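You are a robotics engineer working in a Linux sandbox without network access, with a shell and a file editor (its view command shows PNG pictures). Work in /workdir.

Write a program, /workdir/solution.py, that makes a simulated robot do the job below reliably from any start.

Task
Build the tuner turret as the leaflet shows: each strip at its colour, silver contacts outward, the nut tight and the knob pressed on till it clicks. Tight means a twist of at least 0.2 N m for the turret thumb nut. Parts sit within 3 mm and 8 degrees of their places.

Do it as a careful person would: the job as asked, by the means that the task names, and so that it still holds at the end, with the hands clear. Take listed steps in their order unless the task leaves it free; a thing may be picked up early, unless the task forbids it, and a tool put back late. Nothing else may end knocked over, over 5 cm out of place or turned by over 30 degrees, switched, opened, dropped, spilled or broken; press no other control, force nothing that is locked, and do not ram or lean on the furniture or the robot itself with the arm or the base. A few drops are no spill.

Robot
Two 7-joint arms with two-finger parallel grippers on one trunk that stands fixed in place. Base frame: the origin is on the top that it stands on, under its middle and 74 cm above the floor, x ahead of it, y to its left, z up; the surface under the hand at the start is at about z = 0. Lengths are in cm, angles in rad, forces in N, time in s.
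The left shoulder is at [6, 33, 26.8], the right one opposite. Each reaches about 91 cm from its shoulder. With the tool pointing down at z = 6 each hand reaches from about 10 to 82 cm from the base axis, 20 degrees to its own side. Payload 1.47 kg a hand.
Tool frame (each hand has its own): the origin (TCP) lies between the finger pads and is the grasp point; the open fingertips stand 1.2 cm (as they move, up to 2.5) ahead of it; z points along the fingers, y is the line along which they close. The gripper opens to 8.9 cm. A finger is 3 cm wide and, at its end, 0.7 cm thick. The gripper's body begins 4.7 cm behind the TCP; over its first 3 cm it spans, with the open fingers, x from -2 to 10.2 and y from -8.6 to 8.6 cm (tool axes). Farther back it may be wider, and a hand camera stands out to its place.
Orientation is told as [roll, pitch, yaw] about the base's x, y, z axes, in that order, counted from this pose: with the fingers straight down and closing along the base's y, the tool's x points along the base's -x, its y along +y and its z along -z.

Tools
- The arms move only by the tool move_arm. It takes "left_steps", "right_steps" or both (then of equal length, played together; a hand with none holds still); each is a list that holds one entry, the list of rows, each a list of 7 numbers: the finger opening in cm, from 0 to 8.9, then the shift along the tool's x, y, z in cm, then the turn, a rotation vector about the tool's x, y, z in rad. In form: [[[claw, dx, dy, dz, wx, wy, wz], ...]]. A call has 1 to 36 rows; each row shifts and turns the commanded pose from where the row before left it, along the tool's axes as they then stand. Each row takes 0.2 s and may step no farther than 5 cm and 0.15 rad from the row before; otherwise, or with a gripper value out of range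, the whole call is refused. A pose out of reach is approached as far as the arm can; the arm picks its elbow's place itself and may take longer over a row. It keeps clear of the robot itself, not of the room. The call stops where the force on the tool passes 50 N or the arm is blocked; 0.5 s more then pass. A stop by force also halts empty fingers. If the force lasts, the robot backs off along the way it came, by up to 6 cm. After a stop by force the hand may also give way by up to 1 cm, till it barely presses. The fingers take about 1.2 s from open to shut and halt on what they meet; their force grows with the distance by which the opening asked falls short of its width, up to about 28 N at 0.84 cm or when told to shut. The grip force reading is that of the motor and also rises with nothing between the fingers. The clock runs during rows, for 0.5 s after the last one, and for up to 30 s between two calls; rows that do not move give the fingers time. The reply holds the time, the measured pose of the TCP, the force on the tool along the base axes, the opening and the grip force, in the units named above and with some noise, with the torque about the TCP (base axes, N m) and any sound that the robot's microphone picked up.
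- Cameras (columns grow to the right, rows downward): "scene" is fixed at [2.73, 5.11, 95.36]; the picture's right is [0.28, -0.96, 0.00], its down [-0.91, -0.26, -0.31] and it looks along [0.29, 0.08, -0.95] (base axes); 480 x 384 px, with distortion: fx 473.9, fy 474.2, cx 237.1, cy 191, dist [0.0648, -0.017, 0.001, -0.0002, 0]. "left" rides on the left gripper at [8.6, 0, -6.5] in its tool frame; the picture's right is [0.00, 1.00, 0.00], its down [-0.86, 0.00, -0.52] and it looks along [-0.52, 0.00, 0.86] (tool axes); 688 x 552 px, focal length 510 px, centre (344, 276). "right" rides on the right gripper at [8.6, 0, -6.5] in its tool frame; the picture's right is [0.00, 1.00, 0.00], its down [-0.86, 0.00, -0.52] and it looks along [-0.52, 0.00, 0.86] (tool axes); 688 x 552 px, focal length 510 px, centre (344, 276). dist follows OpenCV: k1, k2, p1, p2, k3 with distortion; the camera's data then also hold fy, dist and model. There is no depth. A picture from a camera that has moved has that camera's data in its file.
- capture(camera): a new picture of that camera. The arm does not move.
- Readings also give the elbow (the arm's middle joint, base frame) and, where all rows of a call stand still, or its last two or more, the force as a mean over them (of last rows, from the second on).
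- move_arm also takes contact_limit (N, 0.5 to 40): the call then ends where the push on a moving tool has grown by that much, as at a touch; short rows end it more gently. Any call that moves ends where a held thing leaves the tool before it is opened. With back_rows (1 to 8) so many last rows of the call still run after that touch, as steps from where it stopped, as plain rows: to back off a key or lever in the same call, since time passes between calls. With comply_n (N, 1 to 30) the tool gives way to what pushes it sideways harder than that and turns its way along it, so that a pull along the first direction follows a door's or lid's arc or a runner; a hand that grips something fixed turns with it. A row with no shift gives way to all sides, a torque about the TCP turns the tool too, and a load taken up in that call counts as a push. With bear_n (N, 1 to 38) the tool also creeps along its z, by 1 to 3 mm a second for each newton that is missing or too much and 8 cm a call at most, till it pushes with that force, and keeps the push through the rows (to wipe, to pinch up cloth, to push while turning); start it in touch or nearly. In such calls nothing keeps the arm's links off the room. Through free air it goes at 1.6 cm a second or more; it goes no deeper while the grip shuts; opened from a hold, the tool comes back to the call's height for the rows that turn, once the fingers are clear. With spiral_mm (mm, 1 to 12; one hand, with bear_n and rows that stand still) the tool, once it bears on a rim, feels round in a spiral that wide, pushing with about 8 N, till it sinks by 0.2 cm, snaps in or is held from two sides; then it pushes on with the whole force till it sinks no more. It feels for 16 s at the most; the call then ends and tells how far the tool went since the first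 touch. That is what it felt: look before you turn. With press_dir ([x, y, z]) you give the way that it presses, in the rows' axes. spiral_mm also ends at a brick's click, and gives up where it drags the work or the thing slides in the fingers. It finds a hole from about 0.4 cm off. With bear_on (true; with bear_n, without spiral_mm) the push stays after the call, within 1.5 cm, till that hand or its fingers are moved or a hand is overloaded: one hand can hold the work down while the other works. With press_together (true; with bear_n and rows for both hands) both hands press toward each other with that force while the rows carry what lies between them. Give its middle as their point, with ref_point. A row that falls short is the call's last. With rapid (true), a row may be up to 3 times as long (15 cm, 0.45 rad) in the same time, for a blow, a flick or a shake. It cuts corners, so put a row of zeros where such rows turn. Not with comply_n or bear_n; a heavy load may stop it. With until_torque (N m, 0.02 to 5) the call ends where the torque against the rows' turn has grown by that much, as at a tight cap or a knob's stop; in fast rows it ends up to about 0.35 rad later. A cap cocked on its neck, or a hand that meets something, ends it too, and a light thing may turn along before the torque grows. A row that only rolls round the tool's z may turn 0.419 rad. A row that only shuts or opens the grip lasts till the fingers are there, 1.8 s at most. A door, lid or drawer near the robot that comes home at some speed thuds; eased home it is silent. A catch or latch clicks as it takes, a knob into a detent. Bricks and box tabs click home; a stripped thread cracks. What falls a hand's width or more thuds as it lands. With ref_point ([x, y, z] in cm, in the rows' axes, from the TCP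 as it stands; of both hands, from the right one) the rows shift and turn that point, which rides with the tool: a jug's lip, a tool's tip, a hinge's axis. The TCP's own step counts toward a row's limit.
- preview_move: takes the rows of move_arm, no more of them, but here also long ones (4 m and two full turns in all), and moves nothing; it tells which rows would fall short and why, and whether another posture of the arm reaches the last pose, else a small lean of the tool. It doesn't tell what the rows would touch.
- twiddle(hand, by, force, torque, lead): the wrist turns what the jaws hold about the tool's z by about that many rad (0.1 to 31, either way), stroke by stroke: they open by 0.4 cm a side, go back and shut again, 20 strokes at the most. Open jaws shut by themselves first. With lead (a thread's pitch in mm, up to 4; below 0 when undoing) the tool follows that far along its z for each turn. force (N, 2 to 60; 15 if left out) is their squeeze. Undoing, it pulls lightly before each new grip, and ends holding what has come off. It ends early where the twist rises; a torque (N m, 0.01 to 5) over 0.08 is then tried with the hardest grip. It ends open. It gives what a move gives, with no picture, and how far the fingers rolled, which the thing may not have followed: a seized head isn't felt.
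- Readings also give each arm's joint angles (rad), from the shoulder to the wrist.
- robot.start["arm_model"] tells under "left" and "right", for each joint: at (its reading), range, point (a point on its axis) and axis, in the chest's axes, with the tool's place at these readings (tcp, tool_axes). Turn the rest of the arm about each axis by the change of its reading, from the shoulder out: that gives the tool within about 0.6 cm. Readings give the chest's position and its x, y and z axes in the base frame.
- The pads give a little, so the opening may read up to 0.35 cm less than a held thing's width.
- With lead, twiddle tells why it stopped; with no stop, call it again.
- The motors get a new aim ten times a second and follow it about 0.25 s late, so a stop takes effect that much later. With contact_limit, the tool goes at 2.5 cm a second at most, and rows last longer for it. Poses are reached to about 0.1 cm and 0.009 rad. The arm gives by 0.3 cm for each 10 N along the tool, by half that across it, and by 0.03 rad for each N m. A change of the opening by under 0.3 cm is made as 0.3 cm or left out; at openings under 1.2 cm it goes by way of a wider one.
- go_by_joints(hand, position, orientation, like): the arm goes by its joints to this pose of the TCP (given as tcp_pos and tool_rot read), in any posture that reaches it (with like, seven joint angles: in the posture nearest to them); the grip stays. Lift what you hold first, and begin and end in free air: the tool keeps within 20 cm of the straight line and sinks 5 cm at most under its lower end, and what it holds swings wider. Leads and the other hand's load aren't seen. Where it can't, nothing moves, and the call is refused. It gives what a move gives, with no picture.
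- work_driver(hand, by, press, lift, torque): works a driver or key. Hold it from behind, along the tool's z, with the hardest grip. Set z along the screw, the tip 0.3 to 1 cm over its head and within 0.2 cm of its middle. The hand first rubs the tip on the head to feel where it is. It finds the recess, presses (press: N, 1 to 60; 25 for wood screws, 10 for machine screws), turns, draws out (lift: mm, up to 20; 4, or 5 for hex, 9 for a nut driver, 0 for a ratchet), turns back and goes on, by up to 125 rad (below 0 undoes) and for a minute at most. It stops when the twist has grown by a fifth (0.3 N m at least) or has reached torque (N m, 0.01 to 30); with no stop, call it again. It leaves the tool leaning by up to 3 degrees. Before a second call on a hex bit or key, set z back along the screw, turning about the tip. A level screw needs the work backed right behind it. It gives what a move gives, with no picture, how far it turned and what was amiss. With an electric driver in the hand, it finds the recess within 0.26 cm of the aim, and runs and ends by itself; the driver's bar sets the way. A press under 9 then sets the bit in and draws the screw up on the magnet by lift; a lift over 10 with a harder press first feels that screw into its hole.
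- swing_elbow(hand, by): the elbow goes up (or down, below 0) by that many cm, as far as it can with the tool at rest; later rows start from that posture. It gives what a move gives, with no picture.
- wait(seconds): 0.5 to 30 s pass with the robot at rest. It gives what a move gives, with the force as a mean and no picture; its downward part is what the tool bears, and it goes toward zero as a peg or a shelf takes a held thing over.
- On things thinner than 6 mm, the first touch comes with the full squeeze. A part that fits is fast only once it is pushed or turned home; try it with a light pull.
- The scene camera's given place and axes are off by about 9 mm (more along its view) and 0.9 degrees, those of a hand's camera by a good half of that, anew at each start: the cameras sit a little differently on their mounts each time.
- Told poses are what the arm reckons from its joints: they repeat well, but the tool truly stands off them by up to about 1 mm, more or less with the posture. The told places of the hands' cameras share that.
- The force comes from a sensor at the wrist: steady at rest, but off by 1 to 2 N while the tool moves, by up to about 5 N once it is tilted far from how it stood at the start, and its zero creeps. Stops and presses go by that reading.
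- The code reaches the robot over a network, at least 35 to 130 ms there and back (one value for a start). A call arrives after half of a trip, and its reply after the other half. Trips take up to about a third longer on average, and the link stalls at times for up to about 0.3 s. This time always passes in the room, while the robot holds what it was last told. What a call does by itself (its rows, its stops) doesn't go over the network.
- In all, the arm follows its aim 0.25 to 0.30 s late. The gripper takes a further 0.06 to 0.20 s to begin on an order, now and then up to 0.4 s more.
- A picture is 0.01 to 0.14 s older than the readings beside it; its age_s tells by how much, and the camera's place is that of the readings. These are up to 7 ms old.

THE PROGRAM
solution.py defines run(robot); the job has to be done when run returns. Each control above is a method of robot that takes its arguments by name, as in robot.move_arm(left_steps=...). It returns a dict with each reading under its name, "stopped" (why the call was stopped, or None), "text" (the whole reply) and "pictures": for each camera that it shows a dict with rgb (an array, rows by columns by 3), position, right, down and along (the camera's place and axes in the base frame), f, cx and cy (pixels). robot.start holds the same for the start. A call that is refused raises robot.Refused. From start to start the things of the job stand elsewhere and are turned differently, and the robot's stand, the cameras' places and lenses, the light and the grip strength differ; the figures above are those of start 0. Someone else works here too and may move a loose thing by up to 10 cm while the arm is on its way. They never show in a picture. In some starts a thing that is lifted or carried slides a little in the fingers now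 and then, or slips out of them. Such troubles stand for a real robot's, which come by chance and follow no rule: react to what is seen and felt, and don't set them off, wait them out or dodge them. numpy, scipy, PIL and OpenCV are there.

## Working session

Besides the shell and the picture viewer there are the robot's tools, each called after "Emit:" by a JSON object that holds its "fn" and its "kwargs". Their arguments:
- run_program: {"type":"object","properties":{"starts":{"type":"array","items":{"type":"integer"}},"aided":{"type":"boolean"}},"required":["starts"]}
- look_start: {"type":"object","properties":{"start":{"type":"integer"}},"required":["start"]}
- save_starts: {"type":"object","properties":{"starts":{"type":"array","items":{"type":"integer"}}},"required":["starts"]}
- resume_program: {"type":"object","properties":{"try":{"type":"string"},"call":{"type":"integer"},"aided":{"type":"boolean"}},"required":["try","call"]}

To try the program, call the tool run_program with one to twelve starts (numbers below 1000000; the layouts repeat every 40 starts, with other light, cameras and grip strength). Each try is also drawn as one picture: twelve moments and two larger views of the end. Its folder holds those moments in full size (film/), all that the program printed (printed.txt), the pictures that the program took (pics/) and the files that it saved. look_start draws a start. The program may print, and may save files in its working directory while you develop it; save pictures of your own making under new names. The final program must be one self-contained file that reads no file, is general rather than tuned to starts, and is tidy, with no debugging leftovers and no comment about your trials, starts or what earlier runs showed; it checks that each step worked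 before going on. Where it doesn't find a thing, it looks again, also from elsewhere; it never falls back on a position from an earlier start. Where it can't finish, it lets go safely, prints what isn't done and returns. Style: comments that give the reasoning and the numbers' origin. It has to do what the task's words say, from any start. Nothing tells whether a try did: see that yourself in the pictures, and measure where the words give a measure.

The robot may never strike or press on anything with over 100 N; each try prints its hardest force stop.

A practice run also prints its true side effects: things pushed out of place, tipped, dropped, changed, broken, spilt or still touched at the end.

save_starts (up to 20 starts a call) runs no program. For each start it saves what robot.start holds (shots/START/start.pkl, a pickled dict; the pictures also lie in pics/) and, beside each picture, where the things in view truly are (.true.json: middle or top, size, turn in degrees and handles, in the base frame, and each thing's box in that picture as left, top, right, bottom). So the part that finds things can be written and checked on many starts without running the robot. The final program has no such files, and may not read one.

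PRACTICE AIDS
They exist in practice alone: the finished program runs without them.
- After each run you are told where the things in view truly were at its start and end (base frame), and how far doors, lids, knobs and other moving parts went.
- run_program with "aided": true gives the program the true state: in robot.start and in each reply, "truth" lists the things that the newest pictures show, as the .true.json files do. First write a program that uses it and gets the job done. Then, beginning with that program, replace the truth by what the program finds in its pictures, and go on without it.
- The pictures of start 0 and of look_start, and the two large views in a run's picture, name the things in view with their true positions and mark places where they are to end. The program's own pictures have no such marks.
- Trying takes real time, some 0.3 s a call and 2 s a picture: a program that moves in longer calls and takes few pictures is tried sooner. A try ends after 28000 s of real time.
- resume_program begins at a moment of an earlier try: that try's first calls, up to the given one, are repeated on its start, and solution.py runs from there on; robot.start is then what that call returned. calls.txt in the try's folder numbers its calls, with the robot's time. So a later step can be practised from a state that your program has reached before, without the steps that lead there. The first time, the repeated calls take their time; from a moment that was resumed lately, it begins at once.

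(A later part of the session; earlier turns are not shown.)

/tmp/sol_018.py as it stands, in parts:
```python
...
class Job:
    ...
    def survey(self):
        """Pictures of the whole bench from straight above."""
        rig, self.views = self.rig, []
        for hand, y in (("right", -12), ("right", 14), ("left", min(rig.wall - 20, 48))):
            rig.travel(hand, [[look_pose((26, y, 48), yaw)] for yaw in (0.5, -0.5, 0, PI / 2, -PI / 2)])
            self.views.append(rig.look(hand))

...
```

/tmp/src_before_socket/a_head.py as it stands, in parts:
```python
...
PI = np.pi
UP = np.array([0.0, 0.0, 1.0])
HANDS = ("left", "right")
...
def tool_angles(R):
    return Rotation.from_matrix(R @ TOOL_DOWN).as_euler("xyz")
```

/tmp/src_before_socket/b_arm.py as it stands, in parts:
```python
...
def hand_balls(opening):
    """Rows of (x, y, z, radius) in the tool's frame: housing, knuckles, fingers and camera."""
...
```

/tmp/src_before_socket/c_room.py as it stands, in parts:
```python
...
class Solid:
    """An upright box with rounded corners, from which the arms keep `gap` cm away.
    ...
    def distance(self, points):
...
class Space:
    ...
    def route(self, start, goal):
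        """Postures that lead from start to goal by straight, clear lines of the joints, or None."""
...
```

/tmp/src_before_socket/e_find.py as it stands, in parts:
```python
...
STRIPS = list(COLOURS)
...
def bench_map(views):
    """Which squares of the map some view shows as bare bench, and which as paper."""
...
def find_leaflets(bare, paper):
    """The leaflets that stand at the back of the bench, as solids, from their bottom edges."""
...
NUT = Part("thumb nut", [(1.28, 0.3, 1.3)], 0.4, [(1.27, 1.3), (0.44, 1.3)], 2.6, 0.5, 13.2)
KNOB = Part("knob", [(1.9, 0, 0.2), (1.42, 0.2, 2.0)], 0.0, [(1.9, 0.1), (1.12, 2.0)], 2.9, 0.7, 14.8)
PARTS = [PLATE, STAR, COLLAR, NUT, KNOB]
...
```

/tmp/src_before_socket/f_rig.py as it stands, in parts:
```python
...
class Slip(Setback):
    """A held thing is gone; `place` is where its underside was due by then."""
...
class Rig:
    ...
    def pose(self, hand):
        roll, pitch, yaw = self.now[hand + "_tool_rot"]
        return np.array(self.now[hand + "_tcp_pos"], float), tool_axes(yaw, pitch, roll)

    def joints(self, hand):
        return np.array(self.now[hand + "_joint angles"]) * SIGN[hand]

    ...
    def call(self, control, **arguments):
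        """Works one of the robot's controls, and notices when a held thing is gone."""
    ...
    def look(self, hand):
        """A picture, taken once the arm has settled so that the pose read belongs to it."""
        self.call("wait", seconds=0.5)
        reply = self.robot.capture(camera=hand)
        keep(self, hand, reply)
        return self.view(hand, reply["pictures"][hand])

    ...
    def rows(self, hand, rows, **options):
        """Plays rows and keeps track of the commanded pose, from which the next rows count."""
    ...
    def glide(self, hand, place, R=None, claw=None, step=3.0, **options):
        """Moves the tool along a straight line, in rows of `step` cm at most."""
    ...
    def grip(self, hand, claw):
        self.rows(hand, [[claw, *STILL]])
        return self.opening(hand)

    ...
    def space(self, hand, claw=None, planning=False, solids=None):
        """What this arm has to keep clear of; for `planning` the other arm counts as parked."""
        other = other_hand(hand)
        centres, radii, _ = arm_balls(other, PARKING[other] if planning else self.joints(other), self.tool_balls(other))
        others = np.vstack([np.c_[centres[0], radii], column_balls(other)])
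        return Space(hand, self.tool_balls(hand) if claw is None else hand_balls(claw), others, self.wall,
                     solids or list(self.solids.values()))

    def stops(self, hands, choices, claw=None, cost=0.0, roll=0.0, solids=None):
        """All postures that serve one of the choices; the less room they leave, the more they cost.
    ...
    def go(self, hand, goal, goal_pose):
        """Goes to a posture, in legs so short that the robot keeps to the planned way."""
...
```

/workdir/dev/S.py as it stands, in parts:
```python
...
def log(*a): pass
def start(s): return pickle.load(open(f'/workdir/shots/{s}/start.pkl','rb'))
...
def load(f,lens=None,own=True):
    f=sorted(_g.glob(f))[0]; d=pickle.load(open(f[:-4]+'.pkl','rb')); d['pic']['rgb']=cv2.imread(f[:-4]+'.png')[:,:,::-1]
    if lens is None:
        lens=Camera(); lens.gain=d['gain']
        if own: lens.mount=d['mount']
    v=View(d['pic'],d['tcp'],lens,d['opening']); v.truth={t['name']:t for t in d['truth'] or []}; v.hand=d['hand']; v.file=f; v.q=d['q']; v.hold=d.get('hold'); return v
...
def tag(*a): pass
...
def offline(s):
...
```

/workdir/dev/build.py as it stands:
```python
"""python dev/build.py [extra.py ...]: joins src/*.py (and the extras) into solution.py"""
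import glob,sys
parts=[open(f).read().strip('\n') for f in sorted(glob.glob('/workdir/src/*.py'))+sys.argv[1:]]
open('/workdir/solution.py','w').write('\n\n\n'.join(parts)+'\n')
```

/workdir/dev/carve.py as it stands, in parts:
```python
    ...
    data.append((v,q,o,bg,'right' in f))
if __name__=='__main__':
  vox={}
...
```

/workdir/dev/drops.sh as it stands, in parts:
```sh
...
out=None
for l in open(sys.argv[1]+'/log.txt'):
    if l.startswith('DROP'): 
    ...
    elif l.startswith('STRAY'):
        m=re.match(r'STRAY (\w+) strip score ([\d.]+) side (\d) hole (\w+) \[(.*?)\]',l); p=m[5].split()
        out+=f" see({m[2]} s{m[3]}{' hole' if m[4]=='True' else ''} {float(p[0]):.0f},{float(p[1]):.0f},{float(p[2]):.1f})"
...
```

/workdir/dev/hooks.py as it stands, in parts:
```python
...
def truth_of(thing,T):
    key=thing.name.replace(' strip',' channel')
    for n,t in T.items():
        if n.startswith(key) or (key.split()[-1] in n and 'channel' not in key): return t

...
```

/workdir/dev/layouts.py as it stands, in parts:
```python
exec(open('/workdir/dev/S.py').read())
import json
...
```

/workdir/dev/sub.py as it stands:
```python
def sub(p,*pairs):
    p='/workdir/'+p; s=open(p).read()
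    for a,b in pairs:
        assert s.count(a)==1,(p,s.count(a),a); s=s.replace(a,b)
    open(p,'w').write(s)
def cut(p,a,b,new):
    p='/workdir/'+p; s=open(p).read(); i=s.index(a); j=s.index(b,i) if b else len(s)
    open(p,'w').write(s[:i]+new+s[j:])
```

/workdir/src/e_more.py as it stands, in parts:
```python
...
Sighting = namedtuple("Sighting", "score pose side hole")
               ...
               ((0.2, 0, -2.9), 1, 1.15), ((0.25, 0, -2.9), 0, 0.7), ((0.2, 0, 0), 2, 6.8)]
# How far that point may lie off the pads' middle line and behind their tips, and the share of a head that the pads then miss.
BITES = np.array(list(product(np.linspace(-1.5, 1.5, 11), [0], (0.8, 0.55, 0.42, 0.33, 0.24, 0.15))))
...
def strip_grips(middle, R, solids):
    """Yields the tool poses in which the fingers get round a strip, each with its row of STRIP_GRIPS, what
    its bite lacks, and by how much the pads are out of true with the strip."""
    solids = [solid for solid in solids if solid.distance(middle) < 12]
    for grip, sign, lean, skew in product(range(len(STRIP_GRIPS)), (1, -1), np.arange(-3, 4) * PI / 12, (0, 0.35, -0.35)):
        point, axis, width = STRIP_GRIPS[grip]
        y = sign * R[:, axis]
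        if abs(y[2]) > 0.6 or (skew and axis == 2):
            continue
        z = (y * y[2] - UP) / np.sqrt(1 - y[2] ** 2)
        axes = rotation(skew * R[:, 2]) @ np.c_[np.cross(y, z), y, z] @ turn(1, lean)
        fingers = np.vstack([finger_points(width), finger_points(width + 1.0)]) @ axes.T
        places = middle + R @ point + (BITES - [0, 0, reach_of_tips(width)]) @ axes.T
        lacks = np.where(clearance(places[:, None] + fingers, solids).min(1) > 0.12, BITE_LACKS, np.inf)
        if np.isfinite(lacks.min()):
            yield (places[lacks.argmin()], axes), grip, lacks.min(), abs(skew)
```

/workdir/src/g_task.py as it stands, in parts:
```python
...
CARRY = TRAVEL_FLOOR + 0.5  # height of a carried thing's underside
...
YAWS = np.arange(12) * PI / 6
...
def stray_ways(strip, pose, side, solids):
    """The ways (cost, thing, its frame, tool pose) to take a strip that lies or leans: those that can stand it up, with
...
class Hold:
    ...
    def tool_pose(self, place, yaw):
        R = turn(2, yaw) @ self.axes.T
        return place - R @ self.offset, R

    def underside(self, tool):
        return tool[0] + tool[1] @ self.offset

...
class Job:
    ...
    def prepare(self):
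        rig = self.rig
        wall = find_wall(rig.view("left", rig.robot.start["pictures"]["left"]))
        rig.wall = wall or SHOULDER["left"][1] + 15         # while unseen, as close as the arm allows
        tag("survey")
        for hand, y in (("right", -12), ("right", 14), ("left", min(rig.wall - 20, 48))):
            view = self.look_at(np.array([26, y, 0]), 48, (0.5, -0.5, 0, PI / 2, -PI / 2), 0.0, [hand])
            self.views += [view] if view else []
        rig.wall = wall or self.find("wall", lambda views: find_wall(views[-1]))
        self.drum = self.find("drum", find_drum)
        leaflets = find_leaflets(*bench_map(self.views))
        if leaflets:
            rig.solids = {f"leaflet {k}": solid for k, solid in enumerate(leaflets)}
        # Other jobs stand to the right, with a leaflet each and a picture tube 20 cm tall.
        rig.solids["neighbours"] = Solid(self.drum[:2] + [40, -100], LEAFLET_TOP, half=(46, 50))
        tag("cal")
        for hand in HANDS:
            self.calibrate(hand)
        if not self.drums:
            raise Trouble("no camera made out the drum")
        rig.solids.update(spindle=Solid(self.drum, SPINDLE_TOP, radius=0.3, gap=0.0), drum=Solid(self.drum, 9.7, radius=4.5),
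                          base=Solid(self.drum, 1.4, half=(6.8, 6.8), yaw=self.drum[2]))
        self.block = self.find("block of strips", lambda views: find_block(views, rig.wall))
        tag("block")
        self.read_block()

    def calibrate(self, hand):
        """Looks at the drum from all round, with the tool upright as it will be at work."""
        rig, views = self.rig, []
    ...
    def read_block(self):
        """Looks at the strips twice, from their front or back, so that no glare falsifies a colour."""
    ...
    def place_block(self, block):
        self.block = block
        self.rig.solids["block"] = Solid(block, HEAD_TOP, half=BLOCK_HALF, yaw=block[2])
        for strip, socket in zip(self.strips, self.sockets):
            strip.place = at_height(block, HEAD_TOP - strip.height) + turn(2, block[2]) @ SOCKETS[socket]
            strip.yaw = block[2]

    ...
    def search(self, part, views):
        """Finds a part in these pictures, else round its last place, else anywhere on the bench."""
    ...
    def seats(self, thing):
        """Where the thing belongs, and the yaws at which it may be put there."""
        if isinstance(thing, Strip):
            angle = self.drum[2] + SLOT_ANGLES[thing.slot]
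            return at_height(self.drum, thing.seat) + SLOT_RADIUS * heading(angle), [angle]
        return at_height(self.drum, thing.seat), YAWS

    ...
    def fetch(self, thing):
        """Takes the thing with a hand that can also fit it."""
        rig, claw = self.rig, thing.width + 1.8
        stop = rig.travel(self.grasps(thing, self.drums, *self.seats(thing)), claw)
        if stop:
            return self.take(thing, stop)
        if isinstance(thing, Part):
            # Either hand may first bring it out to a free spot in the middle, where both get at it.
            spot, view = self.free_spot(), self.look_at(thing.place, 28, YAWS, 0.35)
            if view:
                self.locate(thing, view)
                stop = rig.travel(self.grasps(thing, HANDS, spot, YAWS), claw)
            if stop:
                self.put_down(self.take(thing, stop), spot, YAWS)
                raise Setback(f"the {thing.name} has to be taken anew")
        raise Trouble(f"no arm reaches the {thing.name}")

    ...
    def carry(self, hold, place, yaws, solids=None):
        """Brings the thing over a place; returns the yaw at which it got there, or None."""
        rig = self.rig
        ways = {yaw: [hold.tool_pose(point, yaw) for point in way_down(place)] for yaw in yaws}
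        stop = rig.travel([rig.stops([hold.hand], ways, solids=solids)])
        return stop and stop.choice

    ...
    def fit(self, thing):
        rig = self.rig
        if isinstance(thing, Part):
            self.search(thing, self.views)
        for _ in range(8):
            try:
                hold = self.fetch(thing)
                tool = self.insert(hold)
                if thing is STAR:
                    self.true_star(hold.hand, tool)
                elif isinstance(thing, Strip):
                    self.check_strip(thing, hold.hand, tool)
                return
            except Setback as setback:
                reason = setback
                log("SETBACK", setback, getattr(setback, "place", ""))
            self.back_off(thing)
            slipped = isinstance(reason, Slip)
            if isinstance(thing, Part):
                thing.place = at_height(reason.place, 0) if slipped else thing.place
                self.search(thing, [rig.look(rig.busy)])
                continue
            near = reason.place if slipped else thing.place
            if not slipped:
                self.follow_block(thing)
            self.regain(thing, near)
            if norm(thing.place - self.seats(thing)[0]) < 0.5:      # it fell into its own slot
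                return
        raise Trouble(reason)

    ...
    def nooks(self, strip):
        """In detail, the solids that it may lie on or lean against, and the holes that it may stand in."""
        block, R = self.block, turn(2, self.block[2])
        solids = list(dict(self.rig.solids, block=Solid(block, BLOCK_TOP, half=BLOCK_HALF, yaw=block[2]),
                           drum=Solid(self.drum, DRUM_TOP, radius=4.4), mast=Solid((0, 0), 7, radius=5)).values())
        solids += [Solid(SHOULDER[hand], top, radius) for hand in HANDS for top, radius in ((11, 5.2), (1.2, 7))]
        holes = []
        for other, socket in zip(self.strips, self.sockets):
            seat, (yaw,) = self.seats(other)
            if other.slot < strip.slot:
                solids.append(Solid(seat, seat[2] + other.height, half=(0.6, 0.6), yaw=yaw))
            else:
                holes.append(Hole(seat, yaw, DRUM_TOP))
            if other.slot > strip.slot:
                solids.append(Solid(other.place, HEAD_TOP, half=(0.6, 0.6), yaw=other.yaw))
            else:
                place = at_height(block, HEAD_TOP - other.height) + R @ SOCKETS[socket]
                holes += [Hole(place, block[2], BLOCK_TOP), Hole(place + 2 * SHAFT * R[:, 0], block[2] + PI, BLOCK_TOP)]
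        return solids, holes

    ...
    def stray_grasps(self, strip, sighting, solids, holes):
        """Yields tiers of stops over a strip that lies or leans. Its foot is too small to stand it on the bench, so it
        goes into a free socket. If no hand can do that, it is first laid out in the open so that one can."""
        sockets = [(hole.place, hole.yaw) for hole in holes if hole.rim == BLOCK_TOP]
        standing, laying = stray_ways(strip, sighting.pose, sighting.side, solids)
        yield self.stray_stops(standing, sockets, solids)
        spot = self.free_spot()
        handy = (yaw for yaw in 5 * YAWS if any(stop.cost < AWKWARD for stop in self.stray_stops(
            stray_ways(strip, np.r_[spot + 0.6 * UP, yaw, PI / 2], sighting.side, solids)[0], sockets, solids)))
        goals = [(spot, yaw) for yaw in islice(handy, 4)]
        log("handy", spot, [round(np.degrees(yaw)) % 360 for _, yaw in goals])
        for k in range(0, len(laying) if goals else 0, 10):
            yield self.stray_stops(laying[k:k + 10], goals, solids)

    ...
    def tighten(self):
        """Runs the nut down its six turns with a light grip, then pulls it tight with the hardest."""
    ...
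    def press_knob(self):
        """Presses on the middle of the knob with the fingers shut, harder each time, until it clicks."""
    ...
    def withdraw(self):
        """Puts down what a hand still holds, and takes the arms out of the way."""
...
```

View /workdir/viz/t.png

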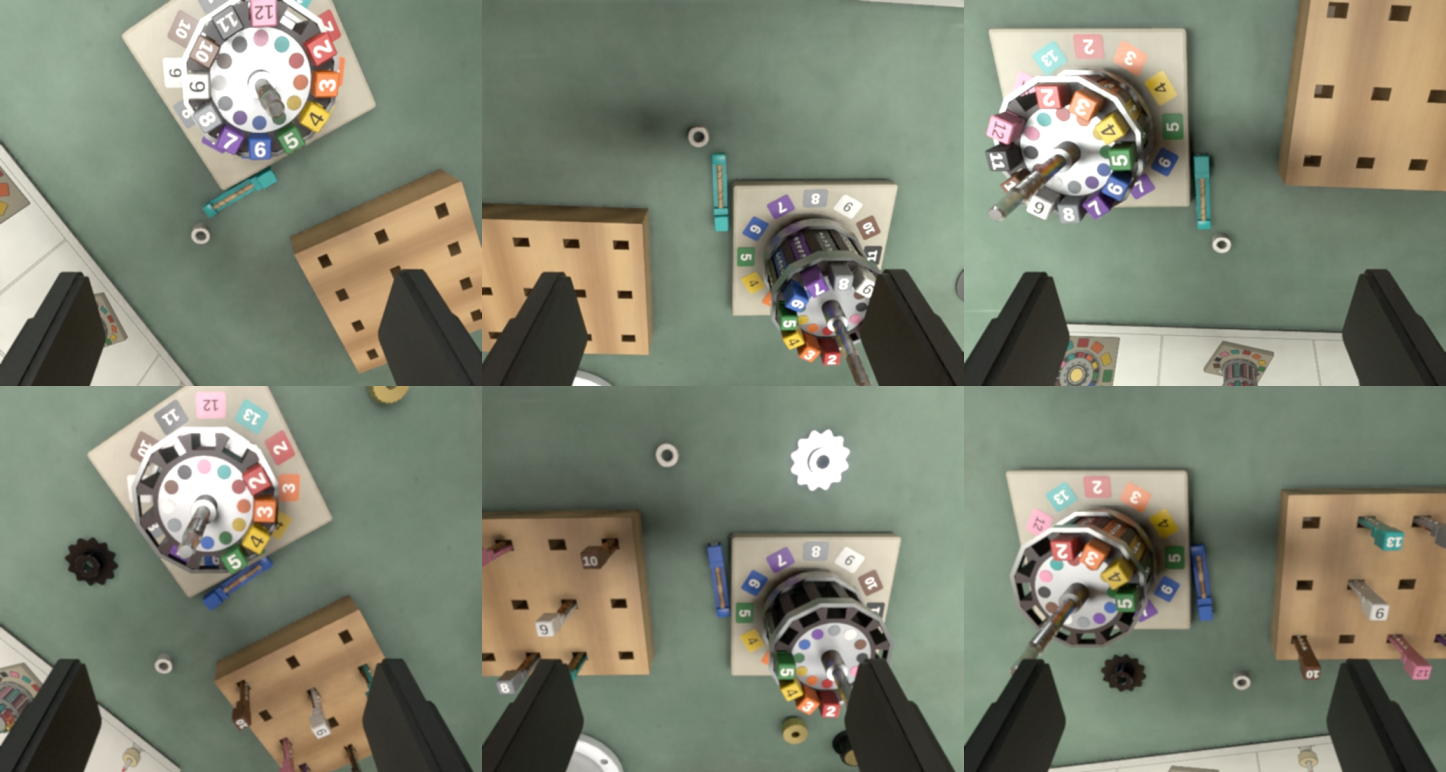

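```bash
cd /workdir && cat > /tmp/e.py <<'EOF'
exec(open('/workdir/dev/sub.py').read())
sub('src/g_task.py',
('handy = (yaw for yaw in 5 * YAWS if any','handy = (yaw for yaw in sighting.pose[3] + 5 * YAWS[1:] if any'),
('''        holes = []
        for other, socket''','''        solids += [Solid(part.place, part.height, part.radius) for part in PARTS]
        holes = []
        for other, socket'''),
('''        tag("block")
        self.read_block()
''','''        tag("block")
        self.read_block()
        for part in PARTS:
            self.search(part, self.views)
'''),
('''        if isinstance(thing, Part):
            self.search(thing, self.views)
        for _ in range(8):''','''        for _ in range(8):'''))
EOF
python /tmp/e.py; cat > /tmp/f.py <<'EOF'
exec(open('/workdir/dev/S.py').read())
import re
def setup(d,c):
    J=pickle.load(open(d+'/job.pkl','rb')); s=int(d.split('start')[1]); job=offline(s); rig=job.rig
    job.drum=J['drum']; job.sockets=J['sockets']; job.place_block(J['block'])
    rig.solids['base']=Solid(job.drum,1.4,half=(6.8,6.8),yaw=job.drum[2])
    job.views=[load(f) for f in sorted(_g.glob(d+'/v00[1-3]*survey.png'))]
    rig.solids.update({f'l{k}':x for k,x in enumerate(find_leaflets(*bench_map(job.views)))})
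    for p in PARTS:
        if p.place is None: p.place=np.array([60,-60,0.])
    strip=job.strips[STRIPS.index(c)]
    l=[l for l in open(d+'/log.txt') if l.startswith('STRAY '+c)][0]
    m=re.match(r'STRAY (\w+) strip score ([\d.]+) side (\d) hole (\w+) \[(.*?)\]',l)
    return job,strip,Sighting(2,np.array(m[5].split(),float),int(m[3]),None)
if __name__=='__main__':
    job,strip,s=setup('/workdir/runs/035_start51','blue'); rig=job.rig; solids,holes=job.nooks(strip); print(s,job.drum,job.block)
    st,la=stray_ways(strip,s.pose,s.side,solids); print(len(st),len(la))
    for cost,thing,frame,tool in la:
        poses=[(tool[0]+h*UP,tool[1]) for h in np.linspace(CARRY,0,4)]
        b=hand_balls(thing.width+1); b=b[b[:,2]<-3]; c=tool[0]+b[:,:3]@tool[1].T
        D=np.array([so.distance(c)-b[:,3]-so.gap for so in solids]); i,j=np.unravel_index(D.argmin(),D.shape)
        print(round(cost,2),thing.width,tool[0],tool_angles(tool[1]),[len(rig.stops([h],{0:poses},thing.width+1,0,solids=solids)) for h in HANDS],D.min().round(2),solids[i].place,solids[i].top,b[j])
EOF
python /tmp/f.py
```

```text
Sighting(score=2, pose=array([29.57, 15.83,  0.6 ,  0.11,  1.57]), side=0, hole=None) [26.98  8.    3.16] [28.8  29.99  3.15]
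0 4
1.55 6.8 [29.44 17.02  2.12] [ 0.    0.   -1.46] [0, 0] -0.3 [28.81 27.99  0.  ] 7.3 [ 8.9  0.  -6.9  2.3]
1.55 6.8 [29.44 17.02  2.12] [-0.    0.    1.68] [0, 0] -1.43 [26.98  8.    0.  ] 7.85 [ 8.9  0.  -6.9  2.3]
1.74 6.8 [29.46 16.83  2.45] [ 0.    0.26 -1.46] [0, 0] -0.31 [26.93 11.3   0.  ] 9.6 [ 0.  -2.6 -9.5  3. ]
1.74 6.8 [29.46 16.83  2.45] [-0.   -0.26  1.68] [0, 0] -3.09 [26.98  8.    0.  ] 7.85 [ 8.9  0.  -6.9  2.3]
```

```bash
cd /workdir && ls runs | sed 's/_start.*//' | sort | uniq -c | tr '\n' ';' | tr -s ' '; echo; grep -H -A1 "^LOST" runs/0[012]*/log.txt runs/031*/log.txt 2>/dev/null | grep -v "^--" | cut -c1-220 | sed 's/log.txt//' | head -60
```

```text
 1 002; 1 004; 1 005; 1 006; 1 007; 1 008; 1 009; 1 010; 1 011; 1 012; 1 013; 1 014; 6 015; 4 016; 2 017; 6 018; 1 019; 1 020; 2 021; 1 022; 8 023; 1 024; 1 025; 12 026; 1 027; 1 028; 12 029; 8 030; 12 031; 8 032; 1 033; 6 034; 10 035;
runs/021_start22/:LOST in move_arm 649.1 stopped in row 1 (left hand): the held thing left the tool; the commanded pose is now the measured one []
runs/021_start22/-SETBACK the retaining plate slipped out of the fingers
runs/023_start69/:LOST in move_arm 515.8 stopped in row 4 (right hand): the held thing left the tool; the commanded pose is now the measured one []
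runs/023_start69/-SETBACK the retaining plate slipped out of the fingers [37.41  7.36 11.34]
runs/023_start78/:LOST in move_arm 513.9 stopped in row 4 (left hand): the held thing left the tool; the commanded pose is now the measured one []
runs/023_start78/-SETBACK the retaining plate slipped out of the fingers [28.14  5.86  9.98]
runs/029_start43/:LOST in move_arm 628.6 stopped in row 5 (right hand): the held thing left the tool; the commanded pose is now the measured one []
runs/029_start43/-SETBACK the detent star slipped out of the fingers [36.61 -5.61 14.73]
runs/029_start44/:LOST in move_arm 654.1 stopped in row 6 (right hand): the held thing left the tool; the commanded pose is now the measured one ['heard: thud']
runs/029_start44/-SETBACK the detent star slipped out of the fingers [20.1   6.29 16.1 ]
runs/029_start68/:LOST in go_by_joints 428.4 stopped (left hand): the held thing left the tool; the commanded pose is now the measured one ['heard: thud']
runs/029_start68/-SETBACK the brown strip slipped out of the fingers [34.97 12.35 17.99]
runs/029_start70/:LOST in move_arm 205.7 stopped in row 2 (left hand): the held thing left the tool; the commanded pose is now the measured one []
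runs/029_start70/-SETBACK the orange strip slipped out of the fingers [29.88 37.5   2.53]
runs/031_start84/:LOST in move_arm 1017.6 stopped in row 6 (right hand): the held thing left the tool; the commanded pose is now the measured one ['heard: thud']
runs/031_start84/-SETBACK the knob slipped out of the fingers [32.05 12.78 18.02]
runs/031_start88/:LOST in move_arm 627.7 stopped in row 6 (right hand): the held thing left the tool; the commanded pose is now the measured one ['heard: thud']
runs/031_start88/-SETBACK the detent star slipped out of the fingers [40.28 -1.9  17.91]
runs/031_start89/:LOST in go_by_joints 324.2 stopped (left hand): the held thing left the tool; the commanded pose is now the measured one ['heard: thud']
runs/031_start89/-SETBACK the purple strip slipped out of the fingers [30.47 20.15 18.  ]
```

```bash
cd /workdir && cat > /tmp/e.py <<'EOF'
exec(open('/workdir/dev/sub.py').read())
sub('src/e_more.py',('np.arange(-3, 4) * PI / 12, (0, 0.35, -0.35))','LEANS, (0, 0.35, -0.35))'),
('# How far that point may lie','LEANS = np.radians([0, 7, -7, 15, -15, 30, -30, 45, -45])\n# How far that point may lie'))
EOF
python /tmp/e.py; cat > dev/x_pdrop.py <<'EOF'
def run(robot):
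    job=Job(robot); rig=job.rig; job.prepare()
    rng=np.random.default_rng(int(abs(sum(robot.start['right_tcp_pos']))*100+job.block[0]*1000))
    rise=rig.rise; fetch=job.fetch; left=[0]
    def dropping(part):
        h=rng.choice([rng.uniform(6,17),17.6],p=[0.4,0.6])
        def part_rise(hand):
            rig.rise=rise
            rig.glide(hand,rig.aim[hand][0]+2*rig.way_up,step=1.0); rig.glide(hand,rig.aim[hand][0]+(h-2)*rig.way_up); rig.way_up=UP
        rig.rise=part_rise
        try: hold=fetch(part)
        finally: rig.rise=rise
        left[0]-=1
        if left[0]==0: job.fetch=fetch
        hand=hold.hand; share=0
        if h>17.5:
            share=rng.uniform(0.1,1.0); go=rig.go
            def part_go(hand,goal,pose):
                way=rig.space(hand).route(rig.joints(hand),goal)
                if way is None: return False
                q=way[0]+(way[1]-way[0])*share
                return go(hand,q,tool_pose(hand,q))
            rig.go=part_go
            try: job.carry(hold,*job.seats(part))
            finally: rig.go=go
        spot=hold.underside(rig.pose(hand)); del rig.holds[hand]
        rig.rows(hand,[[part.width+1,*(rng.normal(size=2)*0.15),0,*(rng.normal(size=3)*0.02)]])
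        tag('drop'+part.name.split()[-1]); log('DROP',part.name,'h',round(h,1),round(share,2),spot)
        t=truth_of(part,{t['name']:t for t in rig.call('wait',seconds=1.0)['truth']})
        v=rig.look(hand); t=truth_of(part,TRUTH); log('LIES',t and (t['centre'],t['tilt']),'drum',job.drum)
        raise Slip(part,spot)
    pickle.dump(dict(block=job.block,sockets=job.sockets,drum=job.drum,wall=rig.wall),open('job.pkl','wb'))
    for thing in job.strips+PARTS:
        tag(thing.name)
        job.fetch=fetch
        if thing in PARTS: job.fetch=dropping; left[0]=1
        try:
            job.fit(thing); log('FITTED',thing.name,rig.now['time_s'])
            if thing is NUT: job.tighten()
            if thing is KNOB: job.press_knob()
        except Trouble as e:
            log('TROUBLE',e); print(thing.name,e)
            for hold in list(rig.holds.values()): del rig.holds[hold.hand]
            rig.grip(rig.busy,4.0); rig.rise(rig.busy)
    job.withdraw()
EOF
python dev/build.py dev/hooks.py dev/x_pdrop.py
```

```text
(no output)
```

Emit:
{"fn": "run_program", "kwargs": {"starts": [89,40,48,50,54,56,57,58,59,60], "aided": true}}

```text
start 89: the program ran to its end; ended at 1217 s after 729 calls; force stops 0; side effects: none; picture: runs/036_start89/film.png
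truly, at the start (base frame, cm): red channel strip middle [30.6, 32.3, 3.9], turned -115.0 degrees; orange channel strip middle [31.2, 45.3, 3.9], turned -115.0 degrees; yellow channel strip middle [34.0, 39.5, 3.9], turned -115.0 degrees; green channel strip middle [36.8, 33.8, 3.9], turned -115.0 degrees; blue channel strip middle [26.1, 34.4, 3.9], turned -115.0 degrees; purple channel strip middle [40.2, 41.0, 3.9], turned -115.0 degrees; grey channel strip middle [29.5, 41.7, 3.9], turned -115.0 degrees; white channel strip middle [32.3, 35.9, 3.9], turned -115.0 degrees; brown channel strip middle [35.1, 30.1, 3.9], turned -115.0 degrees; black channel strip middle [35.7, 43.1, 3.9], turned -115.0 degrees; pink channel strip middle [38.5, 37.4, 3.9], turned -115.0 degrees; teal channel strip middle [27.8, 38.0, 3.9], turned -115.0 degrees; retaining plate middle [25.0, 0.2, 0.7], turned -79.0 degrees; detent star middle [40.5, -9.0, 0.6], turned 177.0 degrees; nylon collar middle [34.9, -5.1, 0.5], turned 102.0 degrees; turret thumb nut middle [16.0, 18.7, 0.7], turned 127.0 degrees
truly, at the end (base frame, cm): red channel strip middle [23.7, 18.0, 6.2], turned -88.0 degrees; orange channel strip middle [24.1, 19.6, 6.2], turned -118.0 degrees; yellow channel strip middle [25.4, 20.9, 6.2], turned -149.0 degrees; green channel strip middle [27.0, 21.3, 6.2], turned 179.0 degrees; blue channel strip middle [28.7, 20.8, 6.2], turned 151.0 degrees; grey channel strip middle [30.3, 18.0, 6.2], turned 89.0 degrees; white channel strip middle [29.8, 16.4, 6.2], turned 59.0 degrees; brown channel strip middle [28.7, 15.2, 6.2], turned 32.0 degrees; black channel strip middle [27.0, 14.7, 6.2], turned 0.0 degrees; pink channel strip middle [25.4, 15.1, 6.2], turned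 -29.0 degrees; teal channel strip middle [24.2, 16.3, 6.2], turned -60.0 degrees; retaining plate middle [27.0, 18.0, 10.4], turned -21.0 degrees; detent star middle [27.0, 18.0, 11.6], turned 120.0 degrees; nylon collar middle [27.0, 18.0, 12.7], turned -158.0 degrees; turret thumb nut middle [27.0, 18.0, 13.9], turned 121.0 degrees; channel knob middle [27.0, 18.0, 15.8], turned 53.0 degrees

start 40: the program ran to its end; ended at 2457 s after 1740 calls; force stops 0; side effects: none; picture: runs/036_start40/film.png
truly, at the start (base frame, cm): red channel strip middle [23.5, 24.4, 3.9], turned -115.0 degrees; orange channel strip middle [24.0, 37.4, 3.9], turned -115.0 degrees; yellow channel strip middle [26.8, 31.7, 3.9], turned -115.0 degrees; green channel strip middle [29.7, 26.0, 3.9], turned -115.0 degrees; blue channel strip middle [18.9, 26.5, 3.9], turned -115.0 degrees; purple channel strip middle [33.1, 33.2, 3.9], turned -115.0 degrees; grey channel strip middle [22.3, 33.8, 3.9], turned -115.0 degrees; white channel strip middle [25.1, 28.1, 3.9], turned -115.0 degrees; brown channel strip middle [28.0, 22.3, 3.9], turned -115.0 degrees; black channel strip middle [28.5, 35.3, 3.9], turned -115.0 degrees; pink channel strip middle [31.4, 29.6, 3.9], turned -115.0 degrees; teal channel strip middle [20.6, 30.2, 3.9], turned -115.0 degrees; retaining plate middle [42.8, 8.1, 0.7], turned 145.0 degrees; detent star middle [37.6, -10.2, 0.6], turned 19.0 degrees; nylon collar middle [27.4, -4.5, 0.5], turned -37.0 degrees; turret thumb nut middle [27.7, -12.3, 0.7], turned 65.0 degrees
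truly, at the end (base frame, cm): red channel strip middle [23.7, 8.0, 6.2], turned -88.0 degrees; orange channel strip middle [24.1, 9.6, 6.2], turned -118.0 degrees; yellow channel strip middle [25.3, 10.9, 6.2], turned -149.0 degrees; green channel strip middle [27.0, 11.2, 6.2], turned -180.0 degrees; blue channel strip middle [28.7, 10.9, 6.2], turned 150.0 degrees; purple channel strip middle [29.8, 9.7, 6.2], turned 121.0 degrees; grey channel strip middle [30.3, 8.0, 6.2], turned 90.0 degrees; white channel strip middle [29.9, 6.3, 6.2], turned 65.0 degrees; brown channel strip middle [28.7, 5.1, 6.2], turned 29.0 degrees; black channel strip middle [27.0, 4.7, 6.2], turned 0.0 degrees; pink channel strip middle [30.0, 13.3, 4.8], turned -57.0 degrees; teal channel strip middle [24.1, 6.3, 6.2], turned -61.0 degrees; retaining plate middle [27.0, 8.0, 10.4], turned 171.0 degrees; detent star middle [31.6, 2.7, 2.0], turned 34.0 degrees; nylon collar middle [27.0, 8.0, 11.6], turned -46.0 degrees; turret thumb nut middle [38.7, -11.0, 1.3], turned 56.0 degrees
pink strip the fingers met something over the pink strip
detent star the detent star wasn't found
thumb nut the thumb nut isn't where it was

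start 48: the program ran to its end; ended at 2933 s after 2054 calls; force stops 0; side effects: none; picture: runs/036_start48/film.png
truly, at the start (base frame, cm): red channel strip middle [24.9, 21.4, 3.9], turned -86.0 degrees; orange channel strip middle [19.0, 33.0, 3.9], turned -86.0 degrees; yellow channel strip middle [24.3, 29.4, 3.9], turned -86.0 degrees; green channel strip middle [29.5, 25.8, 3.9], turned -86.0 degrees; blue channel strip middle [19.9, 21.0, 3.9], turned -86.0 degrees; purple channel strip middle [28.9, 33.8, 3.9], turned -86.0 degrees; grey channel strip middle [19.3, 29.0, 3.9], turned -86.0 degrees; white channel strip middle [24.6, 25.4, 3.9], turned -86.0 degrees; brown channel strip middle [29.9, 21.8, 3.9], turned -86.0 degrees; black channel strip middle [23.9, 33.4, 3.9], turned -86.0 degrees; pink channel strip middle [29.2, 29.8, 3.9], turned -86.0 degrees; teal channel strip middle [19.6, 25.0, 3.9], turned -86.0 degrees; retaining plate middle [37.6, -14.3, 0.7], turned 162.0 degrees; detent star middle [40.2, -1.8, 0.6], turned 168.0 degrees; nylon collar middle [33.0, -2.5, 0.5], turned -20.0 degrees; turret thumb nut middle [26.9, -11.0, 0.7], turned -27.0 degrees
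truly, at the end (base frame, cm): red channel strip middle [23.7, 8.0, 6.2], turned -89.0 degrees; orange channel strip middle [24.1, 9.6, 6.2], turned -119.0 degrees; yellow channel strip middle [25.3, 10.8, 6.2], turned -149.0 degrees; green channel strip middle [27.0, 11.2, 6.2], turned -180.0 degrees; blue channel strip middle [28.6, 10.8, 6.2], turned 150.0 degrees; purple channel strip middle [29.8, 9.6, 6.2], turned 120.0 degrees; grey channel strip middle [30.3, 7.9, 6.2], turned 91.0 degrees; white channel strip middle [29.9, 6.3, 6.2], turned 60.0 degrees; brown channel strip middle [28.6, 5.1, 6.2], turned 29.0 degrees; black channel strip middle [27.0, 4.7, 6.2], turned 0.0 degrees; pink channel strip middle [25.3, 5.1, 6.2], turned -30.0 degrees; teal channel strip middle [24.1, 6.3, 6.2], turned -61.0 degrees; retaining plate middle [27.0, 8.0, 10.4], turned -141.0 degrees; detent star middle [37.3, 3.8, 0.6], turned 9.0 degrees; nylon collar middle [39.1, -7.9, 0.7], turned -90.0 degrees; turret thumb nut middle [13.0, -12.3, 1.3], turned -30.0 degrees
detent star the detent star wasn't found
nylon collar the fingers missed the nylon collar
thumb nut the thumb nut isn't where it was
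knob the knob isn't where it was

start 50: the program ran to its end; ended at 1714 s after 1162 calls; force stops 0; side effects: none; picture: runs/036_start50/film.png
truly, at the start (base frame, cm): red channel strip middle [23.3, 16.8, 3.9], turned -113.0 degrees; orange channel strip middle [23.3, 29.8, 3.9], turned -113.0 degrees; yellow channel strip middle [26.4, 24.2, 3.9], turned -113.0 degrees; green channel strip middle [29.4, 18.5, 3.9], turned -113.0 degrees; blue channel strip middle [18.7, 18.7, 3.9], turned -113.0 degrees; purple channel strip middle [32.5, 25.9, 3.9], turned -113.0 degrees; grey channel strip middle [21.8, 26.1, 3.9], turned -113.0 degrees; white channel strip middle [24.8, 20.5, 3.9], turned -113.0 degrees; brown channel strip middle [27.9, 14.8, 3.9], turned -113.0 degrees; black channel strip middle [27.9, 27.8, 3.9], turned -113.0 degrees; pink channel strip middle [31.0, 22.2, 3.9], turned -113.0 degrees; teal channel strip middle [20.2, 22.4, 3.9], turned -113.0 degrees; retaining plate middle [23.9, -20.2, 0.7], turned 86.0 degrees; detent star middle [24.6, -9.7, 0.6], turned -29.0 degrees; nylon collar middle [28.4, -26.8, 0.5], turned 90.0 degrees; turret thumb nut middle [9.3, -5.2, 0.7], turned 2.0 degrees
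truly, at the end (base frame, cm): red channel strip middle [18.7, 3.0, 6.2], turned -90.0 degrees; orange channel strip middle [19.1, 4.6, 6.2], turned -119.0 degrees; yellow channel strip middle [20.3, 5.8, 6.2], turned -149.0 degrees; green channel strip middle [22.0, 6.3, 6.2], turned 180.0 degrees; blue channel strip middle [23.7, 5.9, 6.2], turned 149.0 degrees; purple channel strip middle [24.9, 4.7, 6.2], turned 119.0 degrees; grey channel strip middle [25.3, 3.0, 6.2], turned 90.0 degrees; white channel strip middle [24.8, 1.4, 6.2], turned 60.0 degrees; brown channel strip middle [23.6, 0.1, 6.2], turned 30.0 degrees; black channel strip middle [22.0, -0.3, 6.2], turned -2.0 degrees; pink channel strip middle [20.4, 0.1, 6.2], turned -29.0 degrees; teal channel strip middle [19.1, 1.4, 6.2], turned -62.0 degrees; retaining plate middle [22.1, 3.0, 10.4], turned 112.0 degrees; detent star middle [22.0, 3.0, 11.7], turned 1.0 degrees; nylon collar middle [21.9, 3.0, 12.8], turned 93.0 degrees; channel knob middle [22.0, 3.0, 15.8], turned -132.0 degrees
thumb nut the thumb nut isn't where it was

start 54: the program ran to its end; ended at 1232 s after 750 calls; force stops 0; side effects: none; picture: runs/036_start54/film.png
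truly, at the start (base frame, cm): red channel strip middle [23.5, 21.1, 3.9], turned -97.0 degrees; orange channel strip middle [20.1, 33.7, 3.9], turned -97.0 degrees; yellow channel strip middle [24.6, 29.1, 3.9], turned -97.0 degrees; green channel strip middle [29.0, 24.5, 3.9], turned -97.0 degrees; blue channel strip middle [18.6, 21.8, 3.9], turned -97.0 degrees; purple channel strip middle [30.0, 32.4, 3.9], turned -97.0 degrees; grey channel strip middle [19.6, 29.7, 3.9], turned -97.0 degrees; white channel strip middle [24.1, 25.1, 3.9], turned -97.0 degrees; brown channel strip middle [28.5, 20.5, 3.9], turned -97.0 degrees; black channel strip middle [25.1, 33.0, 3.9], turned -97.0 degrees; pink channel strip middle [29.5, 28.4, 3.9], turned -97.0 degrees; teal channel strip middle [19.1, 25.7, 3.9], turned -97.0 degrees; retaining plate middle [21.8, -5.2, 0.7], turned -159.0 degrees; detent star middle [35.5, -7.7, 0.6], turned -94.0 degrees; nylon collar middle [42.7, -9.6, 0.5], turned 148.0 degrees; turret thumb nut middle [10.6, 4.5, 0.7], turned -26.0 degrees
truly, at the end (base frame, cm): red channel strip middle [23.7, 8.0, 6.2], turned -88.0 degrees; orange channel strip middle [24.1, 9.6, 6.2], turned -121.0 degrees; yellow channel strip middle [25.3, 10.8, 6.2], turned -150.0 degrees; green channel strip middle [27.0, 11.3, 6.2], turned 176.0 degrees; blue channel strip middle [28.6, 10.8, 6.2], turned 150.0 degrees; white channel strip middle [29.9, 6.4, 6.2], turned 57.0 degrees; brown channel strip middle [28.6, 5.1, 6.2], turned 31.0 degrees; black channel strip middle [27.0, 4.7, 6.2], turned 0.0 degrees; pink channel strip middle [25.3, 5.2, 6.2], turned -26.0 degrees; teal channel strip middle [24.2, 6.3, 6.2], turned -57.0 degrees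; retaining plate middle [27.0, 8.0, 10.4], turned -143.0 degrees; detent star middle [27.0, 8.0, 11.6], turned -61.0 degrees; channel knob middle [27.0, 8.0, 15.8], turned 70.0 degrees

start 56: the program ran to its end; ended at 1746 s after 951 calls; force stops 0; side effects: none; picture: runs/036_start56/film.png
truly, at the start (base frame, cm): red channel strip middle [30.1, 17.5, 3.9], turned -85.0 degrees; orange channel strip middle [24.1, 29.1, 3.9], turned -85.0 degrees; yellow channel strip middle [29.5, 25.5, 3.9], turned -85.0 degrees; green channel strip middle [34.8, 21.9, 3.9], turned -85.0 degrees; blue channel strip middle [25.1, 17.1, 3.9], turned -85.0 degrees; purple channel strip middle [34.1, 29.9, 3.9], turned -85.0 degrees; grey channel strip middle [24.5, 25.1, 3.9], turned -85.0 degrees; white channel strip middle [29.8, 21.5, 3.9], turned -85.0 degrees; brown channel strip middle [35.1, 17.9, 3.9], turned -85.0 degrees; black channel strip middle [29.1, 29.5, 3.9], turned -85.0 degrees; pink channel strip middle [34.4, 25.9, 3.9], turned -85.0 degrees; teal channel strip middle [24.8, 21.1, 3.9], turned -85.0 degrees; retaining plate middle [10.2, -1.3, 0.7], turned -94.0 degrees; detent star middle [39.7, -26.1, 0.6], turned -23.0 degrees; nylon collar middle [27.3, -8.1, 0.5], turned -124.0 degrees; turret thumb nut middle [19.0, -7.5, 0.7], turned -151.0 degrees
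truly, at the end (base frame, cm): 
thumb nut the thumb nut didn't get tight
knob the fingers missed the knob

start 57: the program ran to its end; ended at 2142 s after 1356 calls; force stops 0; side effects: none; picture: runs/036_start57/film.png
truly, at the start (base frame, cm): red channel strip middle [23.2, 16.1, 3.9], turned -106.0 degrees; orange channel strip middle [21.6, 29.1, 3.9], turned -106.0 degrees; yellow channel strip middle [25.4, 23.8, 3.9], turned -106.0 degrees; green channel strip middle [29.1, 18.6, 3.9], turned -106.0 degrees; blue channel strip middle [18.4, 17.5, 3.9], turned -106.0 degrees; purple channel strip middle [31.3, 26.3, 3.9], turned -106.0 degrees; grey channel strip middle [20.6, 25.2, 3.9], turned -106.0 degrees; white channel strip middle [24.3, 20.0, 3.9], turned -106.0 degrees; brown channel strip middle [28.0, 14.8, 3.9], turned -106.0 degrees; black channel strip middle [26.4, 27.7, 3.9], turned -106.0 degrees; pink channel strip middle [30.2, 22.5, 3.9], turned -106.0 degrees; teal channel strip middle [19.5, 21.4, 3.9], turned -106.0 degrees; retaining plate middle [36.1, -16.8, 0.7], turned 155.0 degrees; detent star middle [36.8, 0.0, 0.6], turned -126.0 degrees; nylon collar middle [5.9, 12.1, 0.5], turned 4.0 degrees; turret thumb nut middle [8.2, -14.5, 0.7], turned -51.0 degrees
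truly, at the end (base frame, cm): red channel strip middle [18.7, 3.0, 6.2], turned -92.0 degrees; orange channel strip middle [19.1, 4.7, 6.2], turned -120.0 degrees; yellow channel strip middle [20.3, 5.9, 6.2], turned -149.0 degrees; green channel strip middle [22.0, 6.3, 6.2], turned 179.0 degrees; blue channel strip middle [23.6, 5.8, 6.2], turned 150.0 degrees; purple channel strip middle [24.8, 4.6, 6.2], turned 118.0 degrees; grey channel strip middle [25.3, 3.0, 6.2], turned 89.0 degrees; white channel strip middle [24.8, 1.3, 6.2], turned 61.0 degrees; brown channel strip middle [23.6, 0.1, 6.2], turned 30.0 degrees; black channel strip middle [22.0, -0.3, 6.2], turned 0.0 degrees; pink channel strip middle [20.4, 0.1, 6.2], turned -30.0 degrees; teal channel strip middle [19.2, 1.4, 6.2], turned -60.0 degrees; retaining plate middle [22.0, 3.0, 10.4], turned -152.0 degrees; detent star middle [36.9, 4.6, 0.6], turned 146.0 degrees; nylon collar middle [20.6, 4.4, 10.4], turned -44.0 degrees; turret thumb nut middle [22.0, 3.0, 13.9], turned -124.0 degrees
detent star the detent star wasn't found
nylon collar the nylon collar isn't where it was

start 58: the program ran to its end; ended at 2081 s after 1336 calls; force stops 0; side effects: none; picture: runs/036_start58/film.png
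truly, at the start (base frame, cm): red channel strip middle [31.9, 21.9, 3.9], turned -76.0 degrees; orange channel strip middle [24.2, 32.3, 3.9], turned -76.0 degrees; yellow channel strip middle [30.0, 29.6, 3.9], turned -76.0 degrees; green channel strip middle [35.8, 26.9, 3.9], turned -76.0 degrees; blue channel strip middle [27.0, 20.7, 3.9], turned -76.0 degrees; purple channel strip middle [33.9, 34.7, 3.9], turned -76.0 degrees; grey channel strip middle [25.1, 28.4, 3.9], turned -76.0 degrees; white channel strip middle [30.9, 25.7, 3.9], turned -76.0 degrees; brown channel strip middle [36.7, 23.0, 3.9], turned -76.0 degrees; black channel strip middle [29.0, 33.5, 3.9], turned -76.0 degrees; pink channel strip middle [34.8, 30.8, 3.9], turned -76.0 degrees; teal channel strip middle [26.1, 24.6, 3.9], turned -76.0 degrees; retaining plate middle [32.2, -18.2, 0.7], turned 69.0 degrees; detent star middle [38.3, 2.8, 0.6], turned -98.0 degrees; turret thumb nut middle [20.8, -9.0, 0.7], turned -158.0 degrees; channel knob middle [11.1, -7.8, 1.0], turned 38.0 degrees
truly, at the end (base frame, cm): red channel strip middle [23.7, 8.0, 6.2], turned -87.0 degrees; orange channel strip middle [24.1, 9.7, 6.2], turned -121.0 degrees; yellow channel strip middle [25.4, 10.8, 6.2], turned -149.0 degrees; green channel strip middle [27.0, 11.2, 6.2], turned -180.0 degrees; blue channel strip middle [28.6, 10.8, 6.2], turned 150.0 degrees; purple channel strip middle [29.8, 9.6, 6.2], turned 120.0 degrees; grey channel strip middle [30.3, 8.0, 6.2], turned 90.0 degrees; white channel strip middle [29.9, 6.4, 6.2], turned 60.0 degrees; brown channel strip middle [28.7, 5.1, 6.2], turned 29.0 degrees; black channel strip middle [27.0, 4.7, 6.2], turned 0.0 degrees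; pink channel strip middle [25.3, 5.1, 6.2], turned -32.0 degrees; teal channel strip middle [24.2, 6.3, 6.2], turned -60.0 degrees; retaining plate middle [27.0, 8.0, 10.4], turned 98.0 degrees; detent star middle [37.8, 0.9, 0.6], turned -98.0 degrees; nylon collar middle [38.9, 2.1, 1.7], turned -144.0 degrees; channel knob middle [27.0, 8.0, 15.8], turned 69.0 degrees
detent star the detent star wasn't found
nylon collar the nylon collar isn't where it was

start 59: the program ran to its end; ended at 1223 s after 755 calls; force stops 0; side effects: none; picture: runs/036_start59/film.png
truly, at the start (base frame, cm): red channel strip middle [21.0, 20.9, 3.9], turned -100.0 degrees; yellow channel strip middle [22.5, 28.8, 3.9], turned -100.0 degrees; green channel strip middle [26.7, 24.0, 3.9], turned -100.0 degrees; blue channel strip middle [16.1, 21.8, 3.9], turned -100.0 degrees; purple channel strip middle [28.1, 31.8, 3.9], turned -100.0 degrees; grey channel strip middle [17.5, 29.7, 3.9], turned -100.0 degrees; white channel strip middle [21.7, 24.8, 3.9], turned -100.0 degrees; brown channel strip middle [26.0, 20.0, 3.9], turned -100.0 degrees; black channel strip middle [23.2, 32.7, 3.9], turned -100.0 degrees; pink channel strip middle [27.4, 27.9, 3.9], turned -100.0 degrees; teal channel strip middle [16.8, 25.7, 3.9], turned -100.0 degrees; retaining plate middle [32.9, -11.0, 0.7], turned 109.0 degrees; detent star middle [38.1, -3.5, 0.6], turned 89.0 degrees; nylon collar middle [28.2, -20.9, 0.5], turned -49.0 degrees; turret thumb nut middle [16.1, 11.4, 0.7], turned -57.0 degrees; channel knob middle [15.2, -5.6, 1.0], turned 0.0 degrees
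truly, at the end (base frame, cm): red channel strip middle [23.7, 8.0, 6.2], turned -90.0 degrees; orange channel strip middle [24.1, 9.7, 6.2], turned -119.0 degrees; yellow channel strip middle [25.3, 10.9, 6.2], turned -150.0 degrees; green channel strip middle [27.0, 11.3, 6.2], turned 180.0 degrees; blue channel strip middle [28.6, 10.9, 6.2], turned 149.0 degrees; purple channel strip middle [29.8, 9.6, 6.2], turned 120.0 degrees; grey channel strip middle [30.3, 8.0, 6.2], turned 90.0 degrees; white channel strip middle [29.9, 6.3, 6.2], turned 59.0 degrees; brown channel strip middle [28.7, 5.1, 6.2], turned 30.0 degrees; black channel strip middle [27.0, 4.7, 6.2], turned 0.0 degrees; pink channel strip middle [25.3, 5.2, 6.2], turned -30.0 degrees; teal channel strip middle [24.1, 6.4, 6.2], turned -60.0 degrees; retaining plate middle [27.0, 8.0, 10.4], turned 143.0 degrees; detent star middle [32.4, 3.9, 2.0], turned 106.0 degrees; nylon collar middle [27.0, 8.0, 11.6], turned 14.0 degrees; turret thumb nut middle [27.0, 8.0, 13.9], turned -78.0 degrees
detent star the detent star wasn't found

start 60: the program ran to its end; ended at 2466 s after 1602 calls; force stops 0; side effects: none; picture: runs/036_start60/film.png
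truly, at the start (base frame, cm): red channel strip middle [23.9, 17.8, 3.9], turned -102.0 degrees; orange channel strip middle [21.5, 30.6, 3.9], turned -102.0 degrees; yellow channel strip middle [25.5, 25.6, 3.9], turned -102.0 degrees; green channel strip middle [29.6, 20.7, 3.9], turned -102.0 degrees; blue channel strip middle [19.0, 18.8, 3.9], turned -102.0 degrees; purple channel strip middle [31.2, 28.6, 3.9], turned -102.0 degrees; grey channel strip middle [20.6, 26.6, 3.9], turned -102.0 degrees; white channel strip middle [24.7, 21.7, 3.9], turned -102.0 degrees; brown channel strip middle [28.8, 16.8, 3.9], turned -102.0 degrees; black channel strip middle [26.3, 29.6, 3.9], turned -102.0 degrees; pink channel strip middle [30.4, 24.6, 3.9], turned -102.0 degrees; teal channel strip middle [19.8, 22.7, 3.9], turned -102.0 degrees; retaining plate middle [29.6, -17.4, 0.7], turned -5.0 degrees; detent star middle [34.8, 2.4, 0.6], turned 98.0 degrees; nylon collar middle [11.0, -3.3, 0.5], turned 100.0 degrees; turret thumb nut middle [20.6, -8.3, 0.7], turned -135.0 degrees
truly, at the end (base frame, cm): red channel strip middle [18.7, 3.0, 6.2], turned -90.0 degrees; orange channel strip middle [19.2, 4.7, 6.2], turned -120.0 degrees; yellow channel strip middle [20.4, 5.8, 6.2], turned -150.0 degrees; green channel strip middle [22.0, 6.3, 6.2], turned 180.0 degrees; brown channel strip middle [23.7, 0.1, 6.2], turned 30.0 degrees; black channel strip middle [22.0, -0.3, 6.2], turned 2.0 degrees; pink channel strip middle [20.3, 0.2, 6.2], turned -31.0 degrees; teal channel strip middle [19.2, 1.4, 6.2], turned -60.0 degrees; retaining plate middle [22.0, 3.0, 10.4], turned 38.0 degrees; detent star middle [30.6, 3.3, 1.3], turned 80.0 degrees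; turret thumb nut middle [22.0, 3.0, 13.9], turned -130.0 degrees; channel knob middle [29.8, -15.4, 1.6], turned 164.0 degrees
detent star the detent star wasn't found
knob the knob isn't where it was
```

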